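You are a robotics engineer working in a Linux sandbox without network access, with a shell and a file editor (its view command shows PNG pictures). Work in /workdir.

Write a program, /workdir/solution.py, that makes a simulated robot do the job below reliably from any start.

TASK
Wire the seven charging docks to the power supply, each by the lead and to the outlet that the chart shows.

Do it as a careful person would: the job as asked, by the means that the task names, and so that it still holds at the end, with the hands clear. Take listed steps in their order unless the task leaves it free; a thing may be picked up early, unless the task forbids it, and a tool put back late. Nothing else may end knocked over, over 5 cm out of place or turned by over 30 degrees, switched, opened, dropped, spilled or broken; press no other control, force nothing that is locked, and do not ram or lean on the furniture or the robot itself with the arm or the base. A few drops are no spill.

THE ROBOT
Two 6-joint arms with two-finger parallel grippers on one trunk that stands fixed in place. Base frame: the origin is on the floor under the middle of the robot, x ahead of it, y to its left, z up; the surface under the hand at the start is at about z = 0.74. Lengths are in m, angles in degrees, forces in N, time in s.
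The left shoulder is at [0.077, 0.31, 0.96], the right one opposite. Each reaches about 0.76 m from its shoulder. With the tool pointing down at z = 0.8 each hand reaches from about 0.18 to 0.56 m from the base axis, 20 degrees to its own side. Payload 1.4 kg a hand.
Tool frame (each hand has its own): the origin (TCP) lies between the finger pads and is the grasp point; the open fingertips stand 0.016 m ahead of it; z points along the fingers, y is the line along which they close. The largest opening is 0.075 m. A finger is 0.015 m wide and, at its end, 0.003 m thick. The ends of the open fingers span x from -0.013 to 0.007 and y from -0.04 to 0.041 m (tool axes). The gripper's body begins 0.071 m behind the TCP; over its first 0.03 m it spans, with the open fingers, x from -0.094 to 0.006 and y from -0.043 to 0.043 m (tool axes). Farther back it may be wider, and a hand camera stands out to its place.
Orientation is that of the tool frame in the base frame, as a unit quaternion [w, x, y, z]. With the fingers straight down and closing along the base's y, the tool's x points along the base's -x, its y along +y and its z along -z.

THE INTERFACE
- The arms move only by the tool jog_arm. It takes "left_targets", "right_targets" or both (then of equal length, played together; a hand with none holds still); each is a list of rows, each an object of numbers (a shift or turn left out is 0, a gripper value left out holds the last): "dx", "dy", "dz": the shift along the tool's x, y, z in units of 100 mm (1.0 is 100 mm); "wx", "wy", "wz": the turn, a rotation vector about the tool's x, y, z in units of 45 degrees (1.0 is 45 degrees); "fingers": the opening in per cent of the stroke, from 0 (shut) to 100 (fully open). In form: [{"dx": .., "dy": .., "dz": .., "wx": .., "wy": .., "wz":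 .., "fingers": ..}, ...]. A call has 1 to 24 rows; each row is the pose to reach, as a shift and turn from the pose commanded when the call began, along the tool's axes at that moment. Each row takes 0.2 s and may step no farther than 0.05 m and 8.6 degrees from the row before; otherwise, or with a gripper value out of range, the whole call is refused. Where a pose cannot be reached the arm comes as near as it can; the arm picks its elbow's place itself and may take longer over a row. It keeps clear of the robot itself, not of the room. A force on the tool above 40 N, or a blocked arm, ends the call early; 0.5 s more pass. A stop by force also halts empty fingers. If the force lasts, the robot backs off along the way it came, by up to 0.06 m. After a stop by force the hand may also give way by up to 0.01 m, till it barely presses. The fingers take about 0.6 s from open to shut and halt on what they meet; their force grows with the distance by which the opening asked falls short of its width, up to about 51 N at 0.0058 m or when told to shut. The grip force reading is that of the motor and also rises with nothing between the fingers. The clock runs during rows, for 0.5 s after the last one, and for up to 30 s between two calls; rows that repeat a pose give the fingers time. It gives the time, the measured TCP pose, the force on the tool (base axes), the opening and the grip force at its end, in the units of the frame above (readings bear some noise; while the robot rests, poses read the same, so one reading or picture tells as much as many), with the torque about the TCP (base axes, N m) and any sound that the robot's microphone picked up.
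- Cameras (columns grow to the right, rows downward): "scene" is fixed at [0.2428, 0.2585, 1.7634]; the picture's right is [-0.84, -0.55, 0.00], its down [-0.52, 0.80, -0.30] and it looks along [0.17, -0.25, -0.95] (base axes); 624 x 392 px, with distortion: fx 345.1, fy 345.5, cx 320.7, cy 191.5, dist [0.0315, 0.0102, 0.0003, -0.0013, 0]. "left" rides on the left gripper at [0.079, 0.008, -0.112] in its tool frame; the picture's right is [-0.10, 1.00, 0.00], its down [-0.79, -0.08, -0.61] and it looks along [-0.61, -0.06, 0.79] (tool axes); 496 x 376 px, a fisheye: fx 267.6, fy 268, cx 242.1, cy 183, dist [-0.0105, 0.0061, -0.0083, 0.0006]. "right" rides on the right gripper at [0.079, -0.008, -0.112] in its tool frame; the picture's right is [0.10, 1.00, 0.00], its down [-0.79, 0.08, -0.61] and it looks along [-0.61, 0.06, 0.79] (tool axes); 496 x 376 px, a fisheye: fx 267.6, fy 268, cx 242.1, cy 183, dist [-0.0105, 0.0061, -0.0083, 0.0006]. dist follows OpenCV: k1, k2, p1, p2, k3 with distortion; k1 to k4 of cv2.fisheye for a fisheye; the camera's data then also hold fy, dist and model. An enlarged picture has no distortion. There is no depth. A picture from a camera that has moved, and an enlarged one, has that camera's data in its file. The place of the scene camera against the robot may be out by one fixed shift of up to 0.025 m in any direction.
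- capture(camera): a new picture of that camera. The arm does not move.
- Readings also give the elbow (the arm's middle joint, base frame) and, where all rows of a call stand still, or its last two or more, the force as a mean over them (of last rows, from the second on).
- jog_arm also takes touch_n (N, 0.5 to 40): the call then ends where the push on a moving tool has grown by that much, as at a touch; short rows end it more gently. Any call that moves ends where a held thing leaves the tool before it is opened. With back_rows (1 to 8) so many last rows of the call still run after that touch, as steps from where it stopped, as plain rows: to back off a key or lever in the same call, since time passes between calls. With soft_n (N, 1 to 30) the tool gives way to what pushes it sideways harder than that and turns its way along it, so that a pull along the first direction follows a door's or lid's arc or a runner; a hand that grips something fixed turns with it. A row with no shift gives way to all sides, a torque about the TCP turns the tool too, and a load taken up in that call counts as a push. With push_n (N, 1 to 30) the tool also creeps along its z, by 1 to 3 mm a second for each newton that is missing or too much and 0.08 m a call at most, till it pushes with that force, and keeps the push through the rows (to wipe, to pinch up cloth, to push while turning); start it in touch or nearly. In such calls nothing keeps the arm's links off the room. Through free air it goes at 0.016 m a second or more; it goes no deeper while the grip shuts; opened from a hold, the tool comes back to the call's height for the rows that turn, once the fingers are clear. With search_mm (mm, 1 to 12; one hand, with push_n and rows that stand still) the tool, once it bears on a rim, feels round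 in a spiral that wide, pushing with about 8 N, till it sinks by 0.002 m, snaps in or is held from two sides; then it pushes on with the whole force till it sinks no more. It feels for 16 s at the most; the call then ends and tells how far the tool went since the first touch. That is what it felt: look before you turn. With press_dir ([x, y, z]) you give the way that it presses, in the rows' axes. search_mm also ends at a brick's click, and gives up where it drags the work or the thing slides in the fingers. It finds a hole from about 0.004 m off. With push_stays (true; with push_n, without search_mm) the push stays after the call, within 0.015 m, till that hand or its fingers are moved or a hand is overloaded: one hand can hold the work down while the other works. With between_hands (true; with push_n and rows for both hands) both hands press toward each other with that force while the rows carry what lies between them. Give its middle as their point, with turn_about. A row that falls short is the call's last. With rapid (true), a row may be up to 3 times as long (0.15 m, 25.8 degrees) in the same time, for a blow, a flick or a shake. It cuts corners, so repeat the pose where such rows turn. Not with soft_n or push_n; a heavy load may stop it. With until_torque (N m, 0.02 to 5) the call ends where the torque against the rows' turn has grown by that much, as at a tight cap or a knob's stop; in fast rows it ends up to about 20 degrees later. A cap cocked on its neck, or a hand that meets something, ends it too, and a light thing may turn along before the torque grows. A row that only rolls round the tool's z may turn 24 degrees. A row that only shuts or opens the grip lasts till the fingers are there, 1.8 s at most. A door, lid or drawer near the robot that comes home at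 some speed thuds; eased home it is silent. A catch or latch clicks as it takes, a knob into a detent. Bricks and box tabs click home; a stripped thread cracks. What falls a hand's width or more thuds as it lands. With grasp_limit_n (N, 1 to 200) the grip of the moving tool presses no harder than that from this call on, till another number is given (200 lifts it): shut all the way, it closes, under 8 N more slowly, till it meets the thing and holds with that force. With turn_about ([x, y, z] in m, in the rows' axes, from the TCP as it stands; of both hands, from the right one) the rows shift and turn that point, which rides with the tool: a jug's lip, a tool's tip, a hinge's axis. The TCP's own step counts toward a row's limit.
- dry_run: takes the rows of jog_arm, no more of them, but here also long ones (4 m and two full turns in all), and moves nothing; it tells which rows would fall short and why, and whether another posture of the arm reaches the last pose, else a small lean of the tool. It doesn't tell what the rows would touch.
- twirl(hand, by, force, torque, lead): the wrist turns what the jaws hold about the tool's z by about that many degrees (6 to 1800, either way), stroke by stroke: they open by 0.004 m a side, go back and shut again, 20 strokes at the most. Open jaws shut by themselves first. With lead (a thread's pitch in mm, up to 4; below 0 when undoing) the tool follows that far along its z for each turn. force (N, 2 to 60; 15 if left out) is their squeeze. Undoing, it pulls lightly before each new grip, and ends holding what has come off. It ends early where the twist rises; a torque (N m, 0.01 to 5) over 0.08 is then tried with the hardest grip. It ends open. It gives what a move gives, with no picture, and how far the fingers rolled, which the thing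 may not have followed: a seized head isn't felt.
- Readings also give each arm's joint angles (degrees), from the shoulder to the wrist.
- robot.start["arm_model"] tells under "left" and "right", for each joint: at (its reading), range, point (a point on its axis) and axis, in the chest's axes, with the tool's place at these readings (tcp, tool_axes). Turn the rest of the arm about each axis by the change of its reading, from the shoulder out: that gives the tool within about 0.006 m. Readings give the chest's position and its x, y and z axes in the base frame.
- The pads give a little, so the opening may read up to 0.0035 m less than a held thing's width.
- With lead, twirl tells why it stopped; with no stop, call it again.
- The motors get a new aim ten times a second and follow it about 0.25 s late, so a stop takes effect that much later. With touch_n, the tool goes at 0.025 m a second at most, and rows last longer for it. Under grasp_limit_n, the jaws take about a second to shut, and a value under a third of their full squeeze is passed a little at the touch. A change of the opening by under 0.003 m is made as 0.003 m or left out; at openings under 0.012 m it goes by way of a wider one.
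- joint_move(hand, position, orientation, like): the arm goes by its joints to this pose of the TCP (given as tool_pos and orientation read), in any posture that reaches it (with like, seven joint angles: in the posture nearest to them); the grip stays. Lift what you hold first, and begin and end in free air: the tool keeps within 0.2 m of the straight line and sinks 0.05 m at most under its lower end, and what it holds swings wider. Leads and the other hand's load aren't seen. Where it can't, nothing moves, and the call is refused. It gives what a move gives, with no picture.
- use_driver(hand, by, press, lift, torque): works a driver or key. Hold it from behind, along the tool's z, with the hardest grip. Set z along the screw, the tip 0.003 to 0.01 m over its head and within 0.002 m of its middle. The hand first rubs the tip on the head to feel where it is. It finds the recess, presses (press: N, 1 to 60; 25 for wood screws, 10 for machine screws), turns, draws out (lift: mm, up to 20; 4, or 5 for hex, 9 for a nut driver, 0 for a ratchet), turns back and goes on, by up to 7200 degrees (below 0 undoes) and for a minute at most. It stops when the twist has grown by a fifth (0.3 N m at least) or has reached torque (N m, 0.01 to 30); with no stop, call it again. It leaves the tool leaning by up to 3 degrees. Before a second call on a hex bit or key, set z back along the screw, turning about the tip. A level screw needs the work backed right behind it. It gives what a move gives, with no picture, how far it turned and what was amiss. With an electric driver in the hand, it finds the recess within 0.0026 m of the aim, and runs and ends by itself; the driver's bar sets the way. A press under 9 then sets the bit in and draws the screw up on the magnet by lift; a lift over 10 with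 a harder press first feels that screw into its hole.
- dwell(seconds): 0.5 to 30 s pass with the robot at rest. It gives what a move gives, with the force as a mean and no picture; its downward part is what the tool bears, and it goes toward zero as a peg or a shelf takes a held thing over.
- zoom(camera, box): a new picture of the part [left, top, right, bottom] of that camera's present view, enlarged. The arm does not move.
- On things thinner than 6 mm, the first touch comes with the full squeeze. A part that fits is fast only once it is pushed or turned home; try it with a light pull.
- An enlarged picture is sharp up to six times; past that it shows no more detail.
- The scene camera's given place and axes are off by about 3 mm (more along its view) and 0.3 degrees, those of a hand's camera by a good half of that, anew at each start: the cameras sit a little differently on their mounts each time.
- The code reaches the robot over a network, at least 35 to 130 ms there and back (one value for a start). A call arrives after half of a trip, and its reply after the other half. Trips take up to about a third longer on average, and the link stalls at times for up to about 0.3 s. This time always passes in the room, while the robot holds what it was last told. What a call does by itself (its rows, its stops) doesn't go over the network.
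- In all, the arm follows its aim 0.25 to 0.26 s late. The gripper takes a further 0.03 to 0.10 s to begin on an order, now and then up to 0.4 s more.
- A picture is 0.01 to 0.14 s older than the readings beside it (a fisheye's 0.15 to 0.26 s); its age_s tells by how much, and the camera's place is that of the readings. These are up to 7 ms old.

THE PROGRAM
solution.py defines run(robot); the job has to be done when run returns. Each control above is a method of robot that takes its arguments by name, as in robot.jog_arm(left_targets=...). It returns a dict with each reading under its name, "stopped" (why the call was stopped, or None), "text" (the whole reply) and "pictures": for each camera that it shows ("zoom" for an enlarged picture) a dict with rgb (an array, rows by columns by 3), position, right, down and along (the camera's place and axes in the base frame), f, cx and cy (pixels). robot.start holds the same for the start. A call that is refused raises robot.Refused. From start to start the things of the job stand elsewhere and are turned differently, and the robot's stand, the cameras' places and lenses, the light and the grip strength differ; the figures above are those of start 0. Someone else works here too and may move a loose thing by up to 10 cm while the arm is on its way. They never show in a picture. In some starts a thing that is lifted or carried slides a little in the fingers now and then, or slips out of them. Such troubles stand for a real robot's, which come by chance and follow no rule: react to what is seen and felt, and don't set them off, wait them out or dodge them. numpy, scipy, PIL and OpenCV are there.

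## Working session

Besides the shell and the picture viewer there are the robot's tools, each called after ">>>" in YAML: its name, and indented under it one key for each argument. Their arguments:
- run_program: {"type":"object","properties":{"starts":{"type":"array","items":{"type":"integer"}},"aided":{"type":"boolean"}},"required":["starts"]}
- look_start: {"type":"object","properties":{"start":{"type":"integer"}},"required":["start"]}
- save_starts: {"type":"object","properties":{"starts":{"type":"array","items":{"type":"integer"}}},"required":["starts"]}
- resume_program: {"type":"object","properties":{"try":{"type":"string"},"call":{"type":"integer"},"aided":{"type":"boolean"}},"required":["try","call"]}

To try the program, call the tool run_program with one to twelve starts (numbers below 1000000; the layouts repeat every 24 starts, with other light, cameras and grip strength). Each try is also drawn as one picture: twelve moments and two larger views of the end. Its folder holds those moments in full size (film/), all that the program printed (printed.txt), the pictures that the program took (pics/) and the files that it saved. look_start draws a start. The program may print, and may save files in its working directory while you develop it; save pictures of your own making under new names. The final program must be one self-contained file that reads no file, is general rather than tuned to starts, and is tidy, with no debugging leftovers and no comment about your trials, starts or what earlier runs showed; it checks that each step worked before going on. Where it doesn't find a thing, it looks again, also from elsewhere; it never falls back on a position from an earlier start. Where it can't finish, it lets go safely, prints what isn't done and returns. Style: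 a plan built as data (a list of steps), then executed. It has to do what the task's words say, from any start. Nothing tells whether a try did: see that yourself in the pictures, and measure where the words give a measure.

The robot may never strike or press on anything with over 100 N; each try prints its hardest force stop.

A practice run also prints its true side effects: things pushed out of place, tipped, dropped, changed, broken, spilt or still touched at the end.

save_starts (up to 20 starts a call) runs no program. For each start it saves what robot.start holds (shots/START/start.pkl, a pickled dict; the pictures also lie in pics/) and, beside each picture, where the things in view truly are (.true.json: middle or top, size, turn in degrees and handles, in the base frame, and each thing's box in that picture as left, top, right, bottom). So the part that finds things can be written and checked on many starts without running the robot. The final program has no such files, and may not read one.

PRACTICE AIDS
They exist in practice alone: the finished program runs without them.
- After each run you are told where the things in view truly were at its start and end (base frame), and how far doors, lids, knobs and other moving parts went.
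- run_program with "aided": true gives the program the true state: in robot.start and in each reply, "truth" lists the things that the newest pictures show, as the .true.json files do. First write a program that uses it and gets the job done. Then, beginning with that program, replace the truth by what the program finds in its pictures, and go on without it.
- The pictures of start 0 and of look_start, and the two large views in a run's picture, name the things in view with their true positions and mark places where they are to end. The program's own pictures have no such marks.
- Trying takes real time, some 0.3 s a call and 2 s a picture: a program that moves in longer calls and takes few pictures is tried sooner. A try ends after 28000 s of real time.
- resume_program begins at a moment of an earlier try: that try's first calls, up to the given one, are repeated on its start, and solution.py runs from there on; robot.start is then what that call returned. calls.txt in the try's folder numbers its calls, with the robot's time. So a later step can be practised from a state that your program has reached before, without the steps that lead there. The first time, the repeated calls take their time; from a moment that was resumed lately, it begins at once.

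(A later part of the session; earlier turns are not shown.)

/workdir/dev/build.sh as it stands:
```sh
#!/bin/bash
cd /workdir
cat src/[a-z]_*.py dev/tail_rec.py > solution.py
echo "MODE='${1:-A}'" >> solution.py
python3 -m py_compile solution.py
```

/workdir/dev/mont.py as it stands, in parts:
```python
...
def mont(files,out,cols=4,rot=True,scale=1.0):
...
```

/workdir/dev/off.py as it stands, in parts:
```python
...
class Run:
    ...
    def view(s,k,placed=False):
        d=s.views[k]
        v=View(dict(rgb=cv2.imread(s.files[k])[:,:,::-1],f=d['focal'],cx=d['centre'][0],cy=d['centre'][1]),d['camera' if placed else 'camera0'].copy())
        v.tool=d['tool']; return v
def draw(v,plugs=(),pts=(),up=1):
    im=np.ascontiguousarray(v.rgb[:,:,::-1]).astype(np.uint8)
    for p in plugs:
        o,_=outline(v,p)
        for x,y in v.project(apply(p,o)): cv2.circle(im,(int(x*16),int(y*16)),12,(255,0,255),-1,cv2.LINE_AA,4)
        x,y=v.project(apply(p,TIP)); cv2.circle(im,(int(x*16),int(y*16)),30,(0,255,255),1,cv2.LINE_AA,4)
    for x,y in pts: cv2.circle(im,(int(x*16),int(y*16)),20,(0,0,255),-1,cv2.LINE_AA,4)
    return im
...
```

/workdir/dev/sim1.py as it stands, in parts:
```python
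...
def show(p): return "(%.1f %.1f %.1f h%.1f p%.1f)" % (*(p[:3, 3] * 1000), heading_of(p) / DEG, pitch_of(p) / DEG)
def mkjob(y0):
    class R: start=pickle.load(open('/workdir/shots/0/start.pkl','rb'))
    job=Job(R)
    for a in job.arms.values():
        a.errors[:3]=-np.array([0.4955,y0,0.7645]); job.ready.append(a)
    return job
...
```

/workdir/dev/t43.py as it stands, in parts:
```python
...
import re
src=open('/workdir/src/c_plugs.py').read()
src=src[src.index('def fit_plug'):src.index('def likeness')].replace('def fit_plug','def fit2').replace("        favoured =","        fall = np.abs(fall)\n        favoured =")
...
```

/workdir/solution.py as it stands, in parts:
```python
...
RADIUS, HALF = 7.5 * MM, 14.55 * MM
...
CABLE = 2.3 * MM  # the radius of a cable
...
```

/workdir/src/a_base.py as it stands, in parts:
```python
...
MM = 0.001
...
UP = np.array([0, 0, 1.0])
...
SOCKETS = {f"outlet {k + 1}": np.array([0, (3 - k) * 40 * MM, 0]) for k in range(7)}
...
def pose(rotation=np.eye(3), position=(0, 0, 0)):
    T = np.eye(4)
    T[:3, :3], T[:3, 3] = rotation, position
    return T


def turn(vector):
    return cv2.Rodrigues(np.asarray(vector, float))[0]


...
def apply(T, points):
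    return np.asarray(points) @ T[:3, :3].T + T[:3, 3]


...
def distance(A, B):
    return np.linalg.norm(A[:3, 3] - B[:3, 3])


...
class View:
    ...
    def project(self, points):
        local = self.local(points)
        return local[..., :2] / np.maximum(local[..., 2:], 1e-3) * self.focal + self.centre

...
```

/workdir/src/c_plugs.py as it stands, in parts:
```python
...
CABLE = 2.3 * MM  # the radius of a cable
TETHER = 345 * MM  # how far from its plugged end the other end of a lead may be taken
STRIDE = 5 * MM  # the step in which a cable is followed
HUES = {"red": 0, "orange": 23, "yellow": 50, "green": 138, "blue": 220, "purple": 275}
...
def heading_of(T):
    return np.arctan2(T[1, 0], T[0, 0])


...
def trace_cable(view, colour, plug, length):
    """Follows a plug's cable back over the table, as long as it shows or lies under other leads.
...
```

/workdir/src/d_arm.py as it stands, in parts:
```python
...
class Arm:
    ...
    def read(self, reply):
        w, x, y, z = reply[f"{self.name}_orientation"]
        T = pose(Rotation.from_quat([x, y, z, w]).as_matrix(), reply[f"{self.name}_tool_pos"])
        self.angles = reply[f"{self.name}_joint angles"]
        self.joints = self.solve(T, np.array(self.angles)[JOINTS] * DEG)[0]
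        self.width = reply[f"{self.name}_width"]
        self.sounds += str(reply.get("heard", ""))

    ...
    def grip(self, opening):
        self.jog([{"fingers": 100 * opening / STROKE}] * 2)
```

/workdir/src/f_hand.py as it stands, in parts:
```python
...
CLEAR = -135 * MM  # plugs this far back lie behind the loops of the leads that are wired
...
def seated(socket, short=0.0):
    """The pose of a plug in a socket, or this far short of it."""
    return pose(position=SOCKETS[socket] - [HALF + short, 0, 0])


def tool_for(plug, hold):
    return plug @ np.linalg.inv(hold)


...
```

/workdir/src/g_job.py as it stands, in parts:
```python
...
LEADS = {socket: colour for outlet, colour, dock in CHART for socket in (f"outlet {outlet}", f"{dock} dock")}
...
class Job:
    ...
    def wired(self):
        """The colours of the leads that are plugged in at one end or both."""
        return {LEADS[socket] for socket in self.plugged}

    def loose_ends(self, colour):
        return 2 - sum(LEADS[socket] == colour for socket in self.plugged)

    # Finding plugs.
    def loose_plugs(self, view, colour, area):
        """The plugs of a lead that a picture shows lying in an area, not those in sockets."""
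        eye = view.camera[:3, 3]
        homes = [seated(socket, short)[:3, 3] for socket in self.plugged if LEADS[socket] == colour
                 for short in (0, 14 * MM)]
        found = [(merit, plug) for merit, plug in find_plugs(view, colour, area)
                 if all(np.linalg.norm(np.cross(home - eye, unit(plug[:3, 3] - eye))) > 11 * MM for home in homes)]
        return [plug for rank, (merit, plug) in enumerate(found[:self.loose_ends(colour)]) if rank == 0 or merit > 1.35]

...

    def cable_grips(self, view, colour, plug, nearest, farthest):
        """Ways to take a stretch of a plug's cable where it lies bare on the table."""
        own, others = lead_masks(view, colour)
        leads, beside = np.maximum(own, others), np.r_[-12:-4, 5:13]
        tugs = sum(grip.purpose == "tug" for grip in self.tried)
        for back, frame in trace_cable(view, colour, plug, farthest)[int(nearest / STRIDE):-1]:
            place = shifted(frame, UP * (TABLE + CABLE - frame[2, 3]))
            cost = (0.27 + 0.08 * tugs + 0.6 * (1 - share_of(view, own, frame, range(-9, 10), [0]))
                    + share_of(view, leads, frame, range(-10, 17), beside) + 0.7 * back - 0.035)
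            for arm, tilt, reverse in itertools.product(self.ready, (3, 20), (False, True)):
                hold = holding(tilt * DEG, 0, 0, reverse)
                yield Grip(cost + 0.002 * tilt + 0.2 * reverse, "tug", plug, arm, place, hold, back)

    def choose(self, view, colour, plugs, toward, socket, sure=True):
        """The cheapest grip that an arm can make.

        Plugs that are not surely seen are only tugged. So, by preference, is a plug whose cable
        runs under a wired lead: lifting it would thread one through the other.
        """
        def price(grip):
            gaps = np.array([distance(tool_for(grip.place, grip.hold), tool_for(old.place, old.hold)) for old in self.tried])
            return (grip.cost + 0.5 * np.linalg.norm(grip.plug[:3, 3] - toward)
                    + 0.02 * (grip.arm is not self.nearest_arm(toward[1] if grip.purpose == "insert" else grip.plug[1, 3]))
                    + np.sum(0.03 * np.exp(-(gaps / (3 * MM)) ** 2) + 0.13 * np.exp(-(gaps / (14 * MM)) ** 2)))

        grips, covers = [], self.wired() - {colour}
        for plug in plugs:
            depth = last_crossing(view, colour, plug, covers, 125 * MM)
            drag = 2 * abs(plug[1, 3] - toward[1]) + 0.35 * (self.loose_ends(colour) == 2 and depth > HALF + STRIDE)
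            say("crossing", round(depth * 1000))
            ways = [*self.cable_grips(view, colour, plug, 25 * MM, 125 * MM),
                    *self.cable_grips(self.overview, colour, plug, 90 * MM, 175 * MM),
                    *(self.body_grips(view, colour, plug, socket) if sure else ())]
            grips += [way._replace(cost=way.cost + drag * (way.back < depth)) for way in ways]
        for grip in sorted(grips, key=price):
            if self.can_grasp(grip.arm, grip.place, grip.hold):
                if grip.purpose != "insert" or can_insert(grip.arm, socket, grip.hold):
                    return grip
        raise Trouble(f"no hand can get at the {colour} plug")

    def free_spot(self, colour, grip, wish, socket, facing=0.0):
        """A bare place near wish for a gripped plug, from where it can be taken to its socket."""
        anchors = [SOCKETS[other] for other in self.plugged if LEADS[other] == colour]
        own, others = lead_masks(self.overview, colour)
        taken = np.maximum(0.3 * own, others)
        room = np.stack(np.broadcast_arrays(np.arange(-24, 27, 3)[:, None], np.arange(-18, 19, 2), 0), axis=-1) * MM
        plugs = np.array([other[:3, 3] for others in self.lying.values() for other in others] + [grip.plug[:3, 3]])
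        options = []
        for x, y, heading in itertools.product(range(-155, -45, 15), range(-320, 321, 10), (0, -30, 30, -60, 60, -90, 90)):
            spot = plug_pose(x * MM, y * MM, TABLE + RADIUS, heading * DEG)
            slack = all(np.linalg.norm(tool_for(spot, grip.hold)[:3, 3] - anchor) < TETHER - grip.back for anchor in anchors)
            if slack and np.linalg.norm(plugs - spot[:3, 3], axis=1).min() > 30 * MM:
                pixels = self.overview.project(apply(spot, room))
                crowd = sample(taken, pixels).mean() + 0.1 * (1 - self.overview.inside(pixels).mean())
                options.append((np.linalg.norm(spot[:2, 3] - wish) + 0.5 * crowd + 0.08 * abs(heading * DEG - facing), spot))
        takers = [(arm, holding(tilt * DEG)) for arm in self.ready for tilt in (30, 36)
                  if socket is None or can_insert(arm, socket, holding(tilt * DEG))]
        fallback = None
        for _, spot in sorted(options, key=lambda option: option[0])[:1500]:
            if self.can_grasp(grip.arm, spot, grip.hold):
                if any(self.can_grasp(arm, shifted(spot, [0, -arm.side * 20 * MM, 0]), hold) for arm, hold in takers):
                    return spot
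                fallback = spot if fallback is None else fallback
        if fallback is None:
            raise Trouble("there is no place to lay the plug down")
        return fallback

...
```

View /workdir/v/a.png

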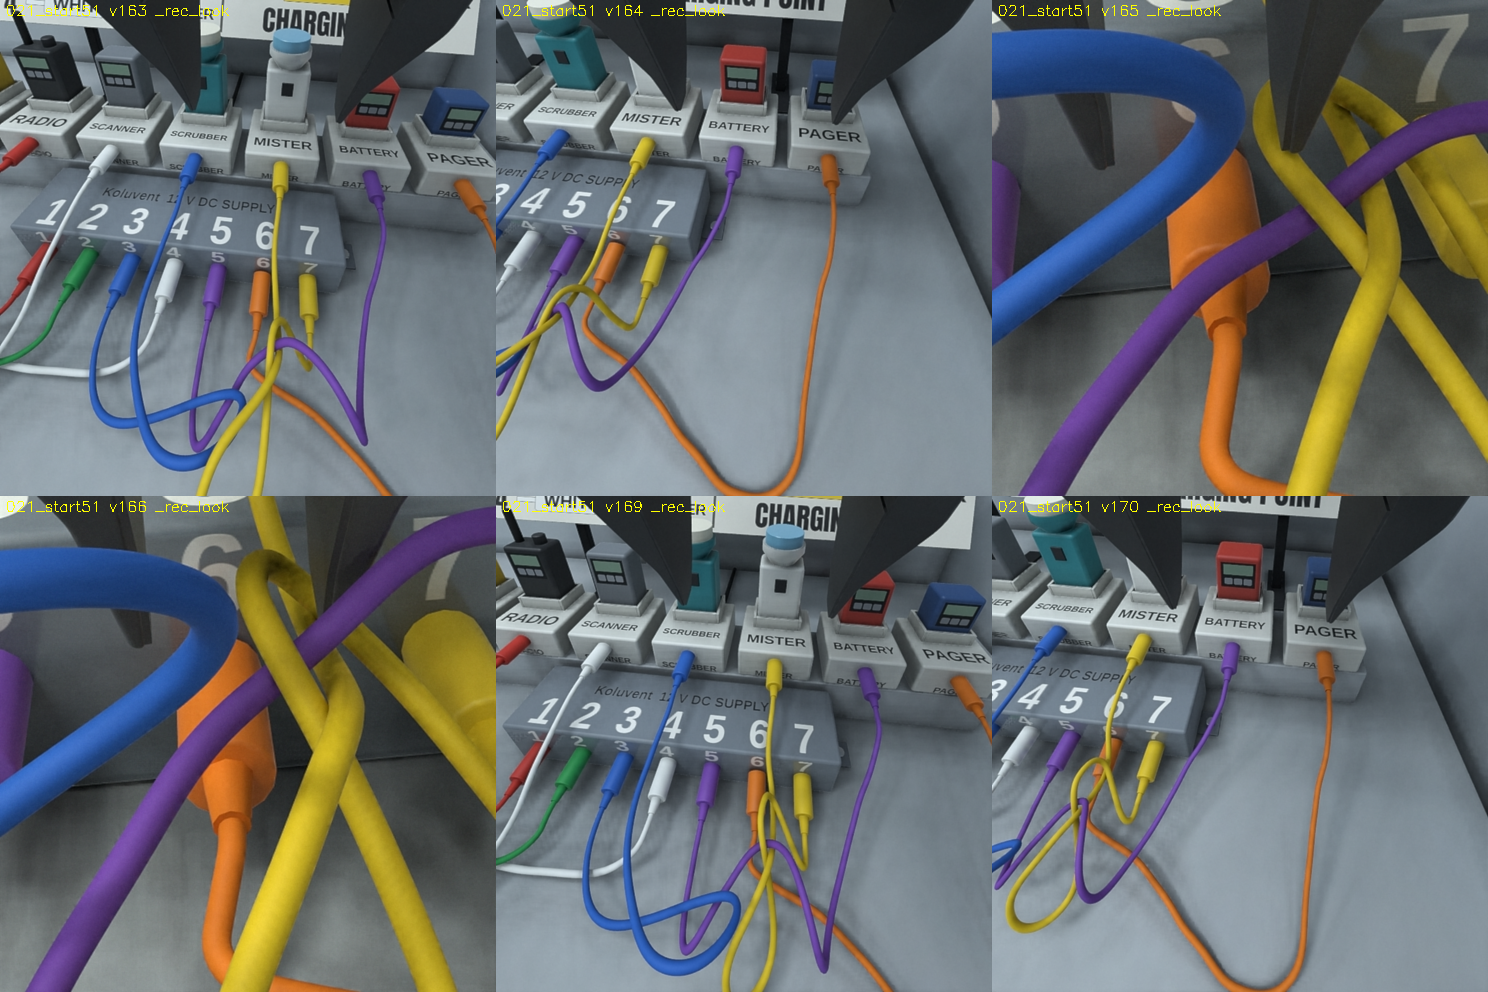

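```bash
cd /workdir; cat > dev/t56.py <<'P'
import glob,re,sys,numpy as np,collections
rows=[]
for f in sum((sorted(glob.glob('runs/%s*/printed.txt'%r)) for r in sys.argv[1:]),[]):
    cur=None;P=collections.defaultdict(list);done=False
    for l in open(f):
        t=l.split('] ',1)[-1].strip()
        if t.startswith('====='):
            m=re.search(r"connect \('(.*)',",t); cur=m.group(1) if m else None
        if t.startswith('poke') and cur: P[cur]=[]
        if t.startswith('push') and cur:
            F=eval(t[t.index('('):t.index(')')+1]); o=[float(x) for x in t[t.index('[')+1:t.index(']')].split()]
            P[cur].append((max(F),o,'snap' in t))
        if t.startswith('shortfalls'):
            d=eval(t[t.index('{'):t.index('}')+1])
            if len(d)>=12 and not done:
                done=True
                for k,x in d.items():
                    if x and P[k]: rows.append((np.mean(x),f.split('/')[1],k,P[k]))
rows.sort(key=lambda r:-r[0])
for s,f,k,p in rows[:16]: print('%.2f'%s,f,k,' '.join('%d:(%.1f %.1f %.1f)%s'%(F,*o,'S'*sn) for F,o,sn in p))
by=collections.defaultdict(list)
for s,f,k,p in rows: by[p[-1][0],k[:3]=='out'].append(s)
for k in sorted(by): a=np.array(by[k]); print(k,len(a),'mean %.2f max %.2f n>0.7: %d'%(a.mean(),a.max(),(a>0.7).sum()))
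P
python3 dev/t56.py 019 020 021
```

```text
3.45 019_start43 scanner dock 4:(6.4 -1.2 0.2) 11:(11.4 -2.6 1.6) 20:(19.2 -4.5 3.1)S
2.75 019_start36 outlet 6 4:(8.1 0.1 -0.5) 11:(12.2 -0.6 0.4) 20:(13.4 0.1 0.4) 26:(17.7 0.0 0.7)S
2.00 021_start58 outlet 5 4:(6.3 1.1 0.2) 11:(10.2 1.8 1.1) 20:(11.7 0.6 0.5) 26:(17.3 0.5 1.7)S
1.75 021_start51 outlet 6 4:(6.4 -0.3 0.6) 11:(10.7 -0.4 1.4) 20:(11.2 0.2 0.9) 26:(17.0 -0.2 2.1)S
1.70 021_start58 scanner dock 4:(8.8 0.6 0.1) 11:(13.6 1.0 0.6) 20:(18.0 1.0 2.2) 26:(17.9 0.2 0.8)S
1.65 020_start63 outlet 6 4:(6.0 0.4 0.9) 11:(10.9 0.8 2.0) 20:(11.5 0.2 1.4) 26:(12.2 0.1 1.9) 0:(8.5 2.7 1.0) 31:(14.1 -0.0 3.4)
1.40 021_start55 outlet 1 4:(6.6 1.1 1.0) 11:(10.5 2.7 2.6) 20:(14.8 -0.1 1.1)S
1.10 021_start50 outlet 1 4:(6.8 -0.3 1.5) 11:(11.1 1.1 2.7) 20:(14.0 0.2 1.9)S
0.85 021_start56 scanner dock 4:(8.0 -0.4 1.3) 11:(12.8 -2.4 2.6) 20:(20.8 -4.7 4.6)S
0.70 021_start56 outlet 4 4:(8.4 -0.7 0.9) 11:(13.3 -2.0 3.0) 20:(13.1 0.0 0.9) 26:(18.6 -0.0 2.5)S
0.65 021_start55 outlet 7 4:(6.7 -0.0 1.8) 11:(10.4 -0.5 3.2) 20:(11.8 0.5 2.6) 26:(16.8 1.0 3.3)S
0.60 019_start41 radio dock 4:(5.9 1.0 1.8) 11:(9.9 1.2 1.5) 20:(14.6 -0.2 0.5)S
0.60 020_start67 scanner dock 4:(6.5 -0.4 3.5) 11:(11.1 -2.1 4.5) 20:(18.7 -3.7 6.0)S
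0.60 021_start91 scanner dock 4:(5.7 -1.1 1.8) 11:(10.4 -2.3 2.7) 20:(17.9 -4.5 4.3)S
0.50 020_start65 outlet 7 4:(7.1 -1.1 1.5) 11:(11.6 -1.9 3.3) 20:(12.2 -0.3 2.3) 26:(16.4 -0.5 2.8)S
0.50 020_start67 outlet 1 4:(5.2 -0.2 0.3) 11:(9.6 0.7 1.3) 20:(13.9 -0.0 0.3)S
(20, False) 106 mean 0.05 max 3.45 n>0.7: 2
(20, True) 79 mean 0.01 max 1.40 n>0.7: 2
(26, False) 58 mean 0.04 max 1.70 n>0.7: 1
(26, True) 85 mean 0.06 max 2.75 n>0.7: 3
(31, True) 1 mean 1.65 max 1.65 n>0.7: 1
```

```bash
cd /workdir; dev/build.sh B; cat > dev/t57.py <<'P'
__name__='x'
exec(open('/workdir/dev/sim1.py').read())
r=Run('021_start56'); job=mkjob(-0.17)
print(r.views[135]['tool'][:3,3])
job.plugged=set(SOCKETS)-{'scrubber dock'}
for a,b in ((135,136),(138,139),(147,148)):
    job.overview=r.view(a); v=r.view(b)
    ps=job.loose_plugs(job.overview,'blue',(-0.3,0.065,-0.03,0.3))
    t=time.time()
    g=job.choose(v,'blue',ps,SOCKETS['scrubber dock'],'scrubber dock',False)
    print(g.purpose,g.cost,g.back,show(g.place),g.arm.name,time.time()-t)
    ahead=min(g.back,0.07); hold=g.hold@pose(position=[ahead,0,RADIUS-CABLE]); x,y,_=apply(g.place,[ahead-0.07,0,0])
    t=time.time(); s=job.free_spot('blue',g._replace(hold=hold),[min(x,CLEAR-0.015),y],'scrubber dock',heading_of(g.place)); print(show(s),show(tool_for(s,hold)@g.hold),time.time()-t)
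P
python3 dev/t57.py; python3 dev/sim1.py | head -8
```

```text
[-0.22  0.14  0.16]
crossing 45
tug 0.5804451107978821 0.08455000000000001 (-50.8 39.4 -22.7 h163.0 p0.0) right 0.26195859909057617
(-155.0 40.0 -17.5 h90.0 p0.0) (-155.0 -30.0 -22.7 h90.0 p-0.0) 0.3259851932525635
crossing 130
tug 0.6965968749489118 0.11455000000000001 (-97.6 135.8 -22.7 h-49.9 p0.0) right 0.2629818916320801
(-140.0 120.0 -17.5 h-60.0 p0.0) (-175.0 180.6 -22.7 h-60.0 p-0.0) 0.36336231231689453
crossing 105
tug 0.3662519156932831 0.13455 (-124.9 99.8 -22.7 h-53.0 p0.0) right 0.23895692825317383
(-155.0 60.0 -17.5 h-60.0 p0.0) (-190.0 120.6 -22.7 h-60.0 p-0.0) 0.2600440979003906
22 [('outl1', ''), ('outl2', ''), ('outl3', ''), ('outl4', ''), ('outl5', ''), ('outl6', ''), ('outl7', ''), ('torck', ''), ('radik', ''), ('scank', ''), ('scruk', ''), ('mistk', ''), ('battk', ''), ('pagek', '')]
30 [('outl1', 'lr'), ('outl2', 'lr'), ('outl3', 'lr'), ('outl4', 'lr'), ('outl5', 'lr'), ('outl6', 'r'), ('outl7', 'r'), ('torck', 'l'), ('radik', 'l'), ('scank', 'l'), ('scruk', 'r'), ('mistk', 'r'), ('battk', 'r'), ('pagek', 'r')]
36 [('outl1', 'lr'), ('outl2', 'lr'), ('outl3', 'lr'), ('outl4', 'lr'), ('outl5', 'lr'), ('outl6', 'lr'), ('outl7', 'r'), ('torck', 'l'), ('radik', 'l'), ('scank', 'l'), ('scruk', 'lr'), ('mistk', 'r'), ('battk', 'r'), ('pagek', 'r')]
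43 [('outl1', 'lr'), ('outl2', 'lr'), ('outl3', 'lr'), ('outl4', 'lr'), ('outl5', 'lr'), ('outl6', 'lr'), ('outl7', 'r'), ('torck', 'l'), ('radik', 'l'), ('scank', 'lr'), ('scruk', 'lr'), ('mistk', 'r'), ('battk', 'r'), ('pagek', 'r')]
22 [('outl1', ''), ('outl2', ''), ('outl3', ''), ('outl4', ''), ('outl5', ''), ('outl6', ''), ('outl7', ''), ('torck', ''), ('radik', ''), ('scank', ''), ('scruk', ''), ('mistk', ''), ('battk', ''), ('pagek', '')]
30 [('outl1', 'lr'), ('outl2', 'lr'), ('outl3', 'lr'), ('outl4', 'r'), ('outl5', 'r'), ('outl6', 'r'), ('outl7', 'r'), ('torck', 'l'), ('radik', 'l'), ('scank', 'r'), ('scruk', 'r'), ('mistk', 'r'), ('battk', 'r'), ('pagek', 'r')]
36 [('outl1', 'lr'), ('outl2', 'lr'), ('outl3', 'lr'), ('outl4', 'lr'), ('outl5', 'r'), ('outl6', 'r'), ('outl7', 'r'), ('torck', 'l'), ('radik', 'l'), ('scank', 'lr'), ('scruk', 'r'), ('mistk', 'r'), ('battk', 'r'), ('pagek', 'r')]
43 [('outl1', 'lr'), ('outl2', 'lr'), ('outl3', 'lr'), ('outl4', 'lr'), ('outl5', 'r'), ('outl6', 'r'), ('outl7', 'r'), ('torck', 'l'), ('radik', 'lr'), ('scank', 'lr'), ('scruk', 'r'), ('mistk', 'r'), ('battk', 'r'), ('pagek', 'r')]
```

```bash
cd /workdir; cat > dev/t58.py <<'P'
__name__='x'
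exec(open('/workdir/dev/sim1.py').read())
r=Run('021_start56'); job=mkjob(-0.17)
job.plugged=set(SOCKETS)-{'scrubber dock'}
ims=[]
for a,b in ((135,136),(138,139),(147,148)):
    o=r.view(a); v=r.view(b)
    ps=job.loose_plugs(o,'blue',(-0.3,0.065,-0.03,0.3))
    for w,L in ((o,0.175),(v,0.125)):
        tr=trace_cable(w,'blue',ps[0],L); print(len(tr))
        ims.append(draw(w,ps,w.project([f[:3,3] for _,f in tr]))[::-1,::-1])
    print([(round(g.back*1000),round(g.cost,2)) for g in job.cable_grips(o,'blue',ps[0],0.09,0.175)][::8])
mont(ims,'/workdir/v/a.png',3,rot=False)
P
python3 dev/t58.py
```

```text
8
26
[]
34
26
[(110, np.float32(0.32)), (115, np.float32(0.34)), (120, np.float32(0.38)), (125, np.float32(0.48)), (130, np.float32(0.61)), (135, np.float32(0.74)), (140, np.float32(0.85)), (145, np.float32(0.91)), (150, np.float32(0.92)), (155, np.float32(0.92)), (160, np.float32(0.9)), (165, np.float32(0.88)), (170, np.float32(0.95)), (175, np.float32(0.97)), (180, np.float32(1.04))]
36
26
[(110, np.float32(0.45)), (115, np.float32(0.49)), (120, np.float32(0.56)), (125, np.float32(0.52)), (130, np.float32(0.41)), (135, np.float32(0.61)), (140, np.float32(0.65)), (145, np.float32(0.65)), (150, np.float32(0.66)), (155, np.float32(0.57)), (160, np.float32(0.5)), (165, np.float32(0.53)), (170, np.float32(0.62)), (175, np.float32(0.69)), (180, np.float32(0.67)), (185, np.float32(0.66)), (190, np.float32(0.8))]
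```

View /workdir/v/a.png

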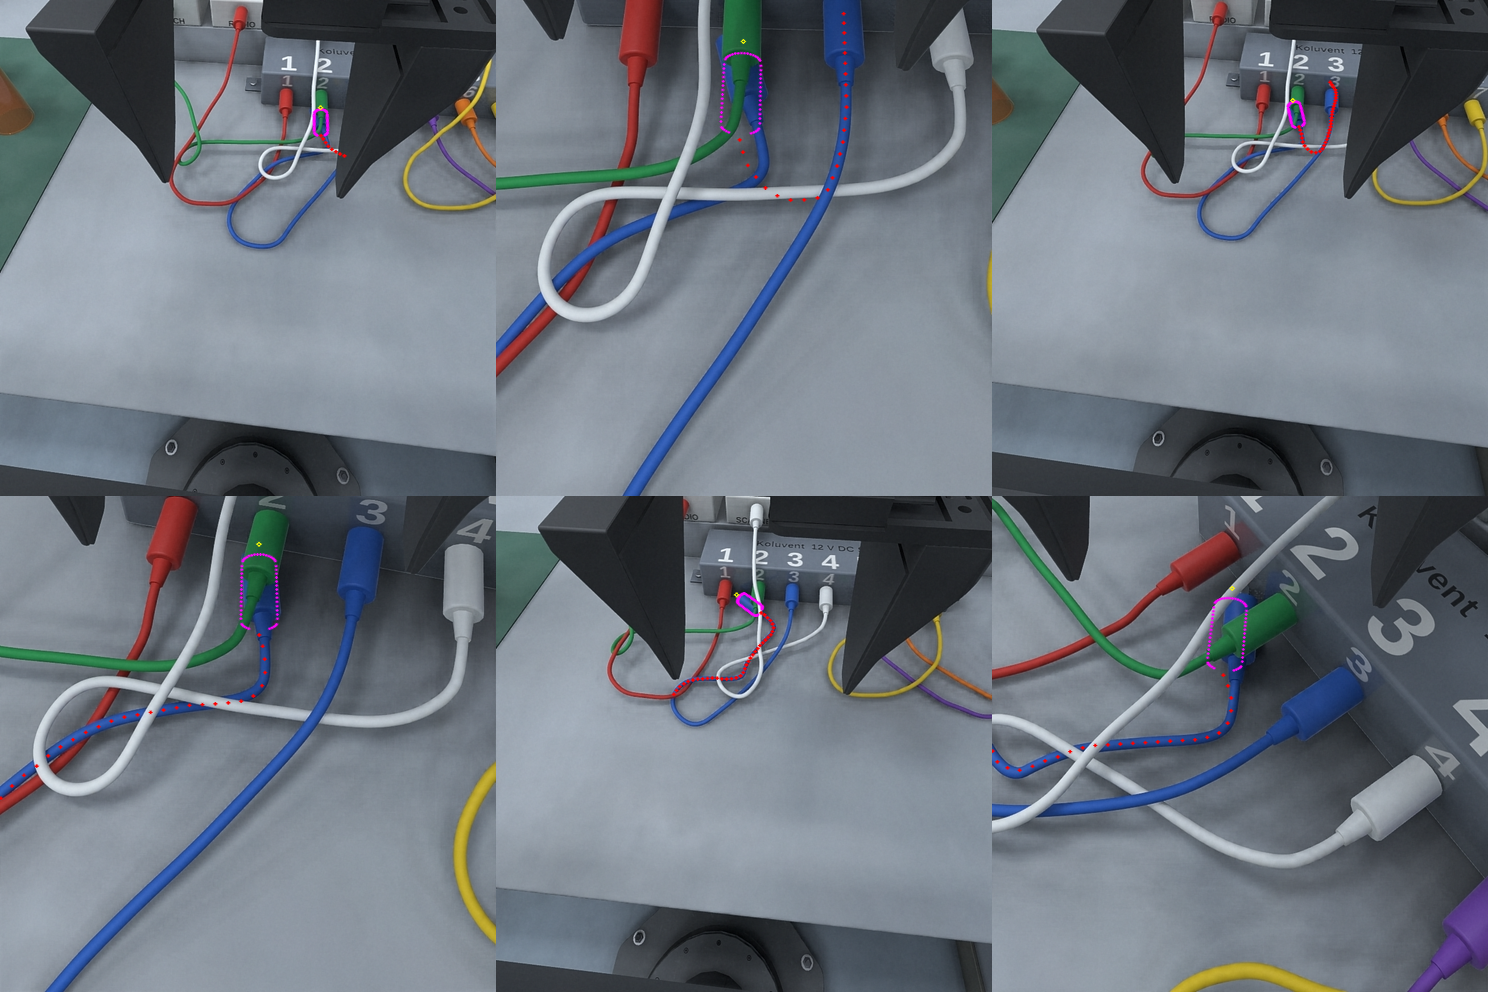

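```bash
cd /workdir; python3 - <<'P'
def sub(f,a,b):
    s=open('src/'+f).read(); assert s.count(a)==1,(f,a,s.count(a)); open('src/'+f,'w').write(s.replace(a,b))
sub('c_plugs.py','''TETHER = 345 * MM  # how far from its plugged end the other end of a lead may be taken
''','''LENGTH = 390 * MM  # of a lead, between the middles of its plugs
''')
sub('g_job.py','''    def loose_ends(self, colour):
        return 2 - sum(LEADS[socket] == colour for socket in self.plugged)
''','''    def anchors(self, colour):
        """The sockets that a lead is plugged into."""
        return [socket for socket in self.plugged if LEADS[socket] == colour]

    def loose_ends(self, colour):
        return 2 - len(self.anchors(colour))
''')
sub('g_job.py','''homes = [seated(socket, short)[:3, 3] for socket in self.plugged if LEADS[socket] == colour
                 for short in (0, 14 * MM)]''','''homes = [seated(socket, short)[:3, 3] for socket in self.anchors(colour) for short in (0, 14 * MM)]''')
sub('g_job.py','''        anchors = [SOCKETS[other] for other in self.plugged if LEADS[other] == colour]
''','')
sub('g_job.py','''            slack = all(np.linalg.norm(tool_for(spot, grip.hold)[:3, 3] - anchor) < TETHER - grip.back for anchor in anchors)
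''','''            slack = all(distance(tool_for(spot, grip.hold), seated(anchor)) + grip.back < LENGTH - 50 * MM
                        for anchor in self.anchors(colour))
''')
sub('g_job.py','''    def cable_grips(self, view, colour, plug, nearest, farthest):
        """Ways to take a stretch of a plug's cable where it lies bare on the table."""''','''    def cable_grips(self, view, colour, plug, stretch):
        """Ways to take a traced stretch of a plug's cable where it lies bare on the table."""''')
sub('g_job.py','''        for back, frame in trace_cable(view, colour, plug, farthest)[int(nearest / STRIDE):-1]:
''','''        for back, frame in stretch:
''')
sub('g_job.py','''        grips, covers = [], self.wired() - {colour}
''','''        grips, covers = [], self.wired() - {colour}
        bight = [(LENGTH - back, frame @ pose(turn(UP * np.pi))) for anchor in self.anchors(colour)
                 for back, frame in trace_cable(self.overview, colour, seated(anchor), 260 * MM)[38:-1]]
''')
sub('g_job.py','''            ways = [*self.cable_grips(view, colour, plug, 25 * MM, 125 * MM),
                    *self.cable_grips(self.overview, colour, plug, 90 * MM, 175 * MM),
''','''            ways = [*self.cable_grips(view, colour, plug, trace_cable(view, colour, plug, 125 * MM)[5:-1]),
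                    *self.cable_grips(self.overview, colour, plug, bight),
''')
P
python3 dev/t57.py; cat > dev/t58.py <<'P'
__name__='x'
exec(open('/workdir/dev/sim1.py').read())
ims=[]
for n,a,c,s in (('56',135,'blue',3),('56',138,'blue',3),('56',147,'blue',3),('57',132,'blue',3),('50',120,'blue',3),('55',160,'blue',3)):
    r=Run('021_start'+n); o=r.view(a)
    tr=trace_cable(o,c,seated('outlet %d'%s),0.37); print(len(tr))
    ims.append(draw(o,[],o.project([f[:3,3] for _,f in tr[::2]+tr[38:52]]))[::-1,::-1])
mont(ims,'/workdir/v/a.png',3,rot=False)
P
python3 dev/t58.py
```

```text
[-0.22  0.14  0.16]
crossing 45
tug 0.5804451107978821 0.08455000000000001 (-50.8 39.4 -22.7 h163.0 p0.0) right 0.444443941116333
(-155.0 40.0 -17.5 h90.0 p0.0) (-155.0 -30.0 -22.7 h90.0 p-0.0) 0.6077468395233154
crossing 130
tug 0.47137850522994995 0.17045 (-180.7 151.7 -22.7 h77.0 p0.0) right 0.3519458770751953
(-155.0 130.0 -17.5 h90.0 p0.0) (-155.0 60.0 -22.7 h90.0 p-0.0) 0.4325079917907715
crossing 105
tug 0.3662519156932831 0.13455 (-124.9 99.8 -22.7 h-53.0 p0.0) right 0.36329126358032227
(-155.0 60.0 -17.5 h-60.0 p0.0) (-190.0 120.6 -22.7 h-60.0 p-0.0) 0.4738602638244629
3
75
75
75
3
37
```

View /workdir/v/a.png

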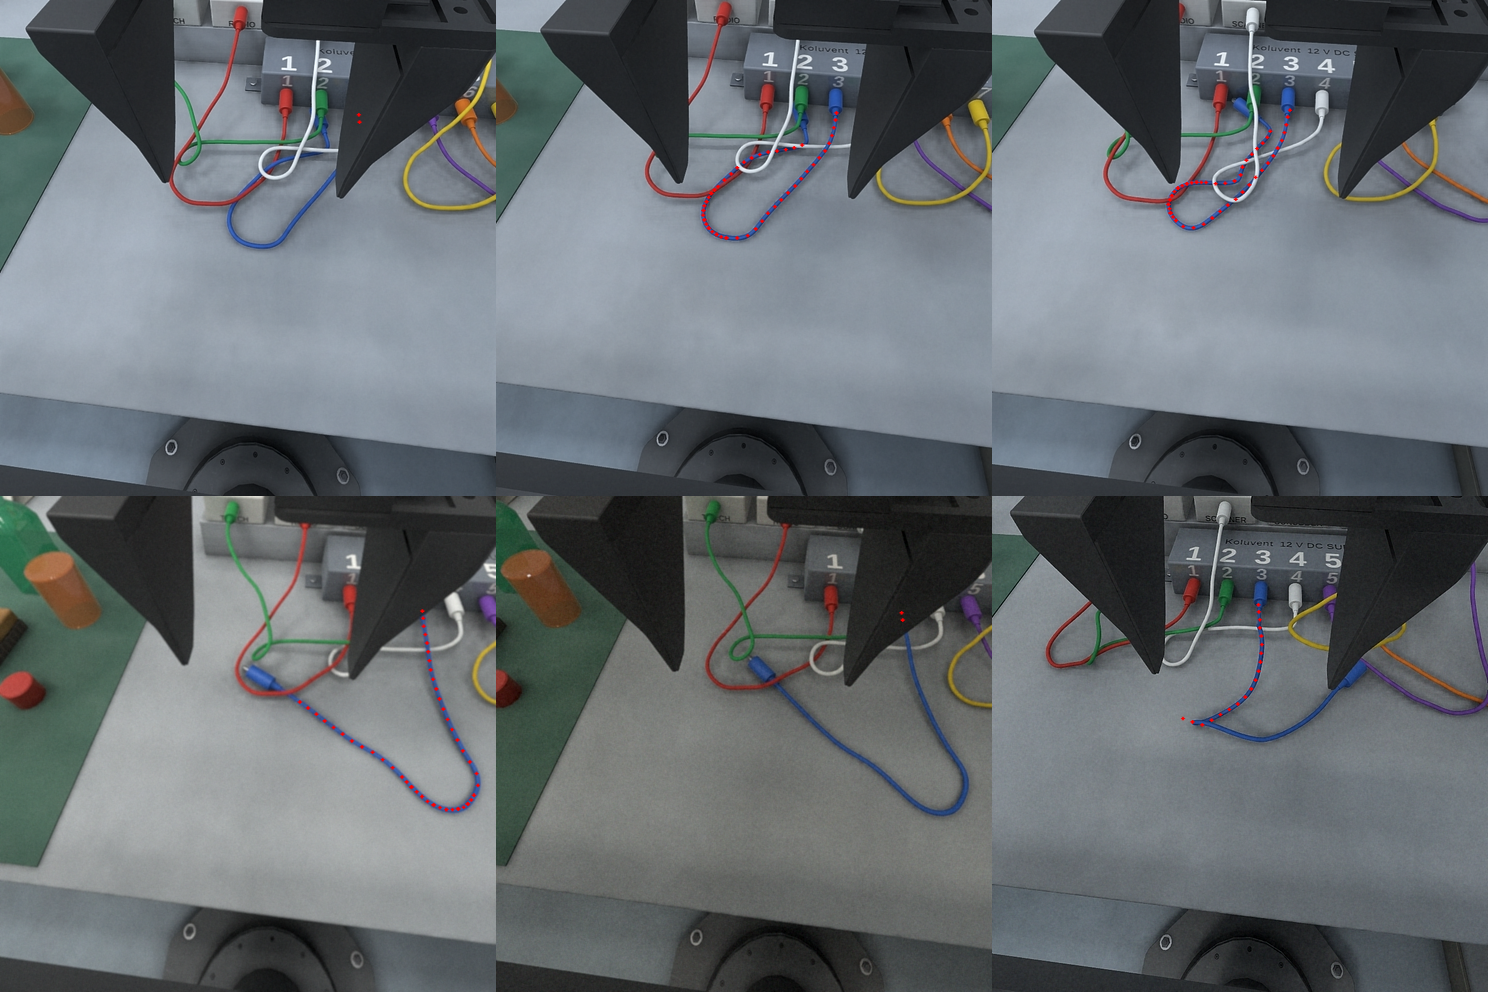

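```bash
cd /workdir; sed -i 's/^LENGTH = 390 \* MM/LENGTH = 415 * MM/' src/c_plugs.py; sed -i 's/LENGTH - 50 \* MM/LENGTH - 75 * MM/; s/seated(anchor), 260 \* MM)\[38:-1\]/seated(anchor), 280 * MM)[42:-1]/' src/g_job.py; python3 dev/t57.py; dev/build.sh B
```

```text
[-0.22  0.14  0.16]
crossing 45
tug 0.5804451107978821 0.08455000000000001 (-50.8 39.4 -22.7 h163.0 p0.0) right 0.37421083450317383
(-155.0 40.0 -17.5 h90.0 p0.0) (-155.0 -30.0 -22.7 h90.0 p-0.0) 0.4615602493286133
crossing 130
tug 0.4901362657546997 0.18545000000000003 (-175.5 160.2 -22.7 h56.3 p0.0) right 0.34776902198791504
(-110.0 180.0 -17.5 h60.0 p0.0) (-145.0 119.4 -22.7 h60.0 p-0.0) 0.2268059253692627
crossing 105
tug 0.3662519156932831 0.13455 (-124.9 99.8 -22.7 h-53.0 p0.0) right 0.2301955223083496
(-155.0 60.0 -17.5 h-60.0 p0.0) (-190.0 120.6 -22.7 h-60.0 p-0.0) 0.31049013137817383
```

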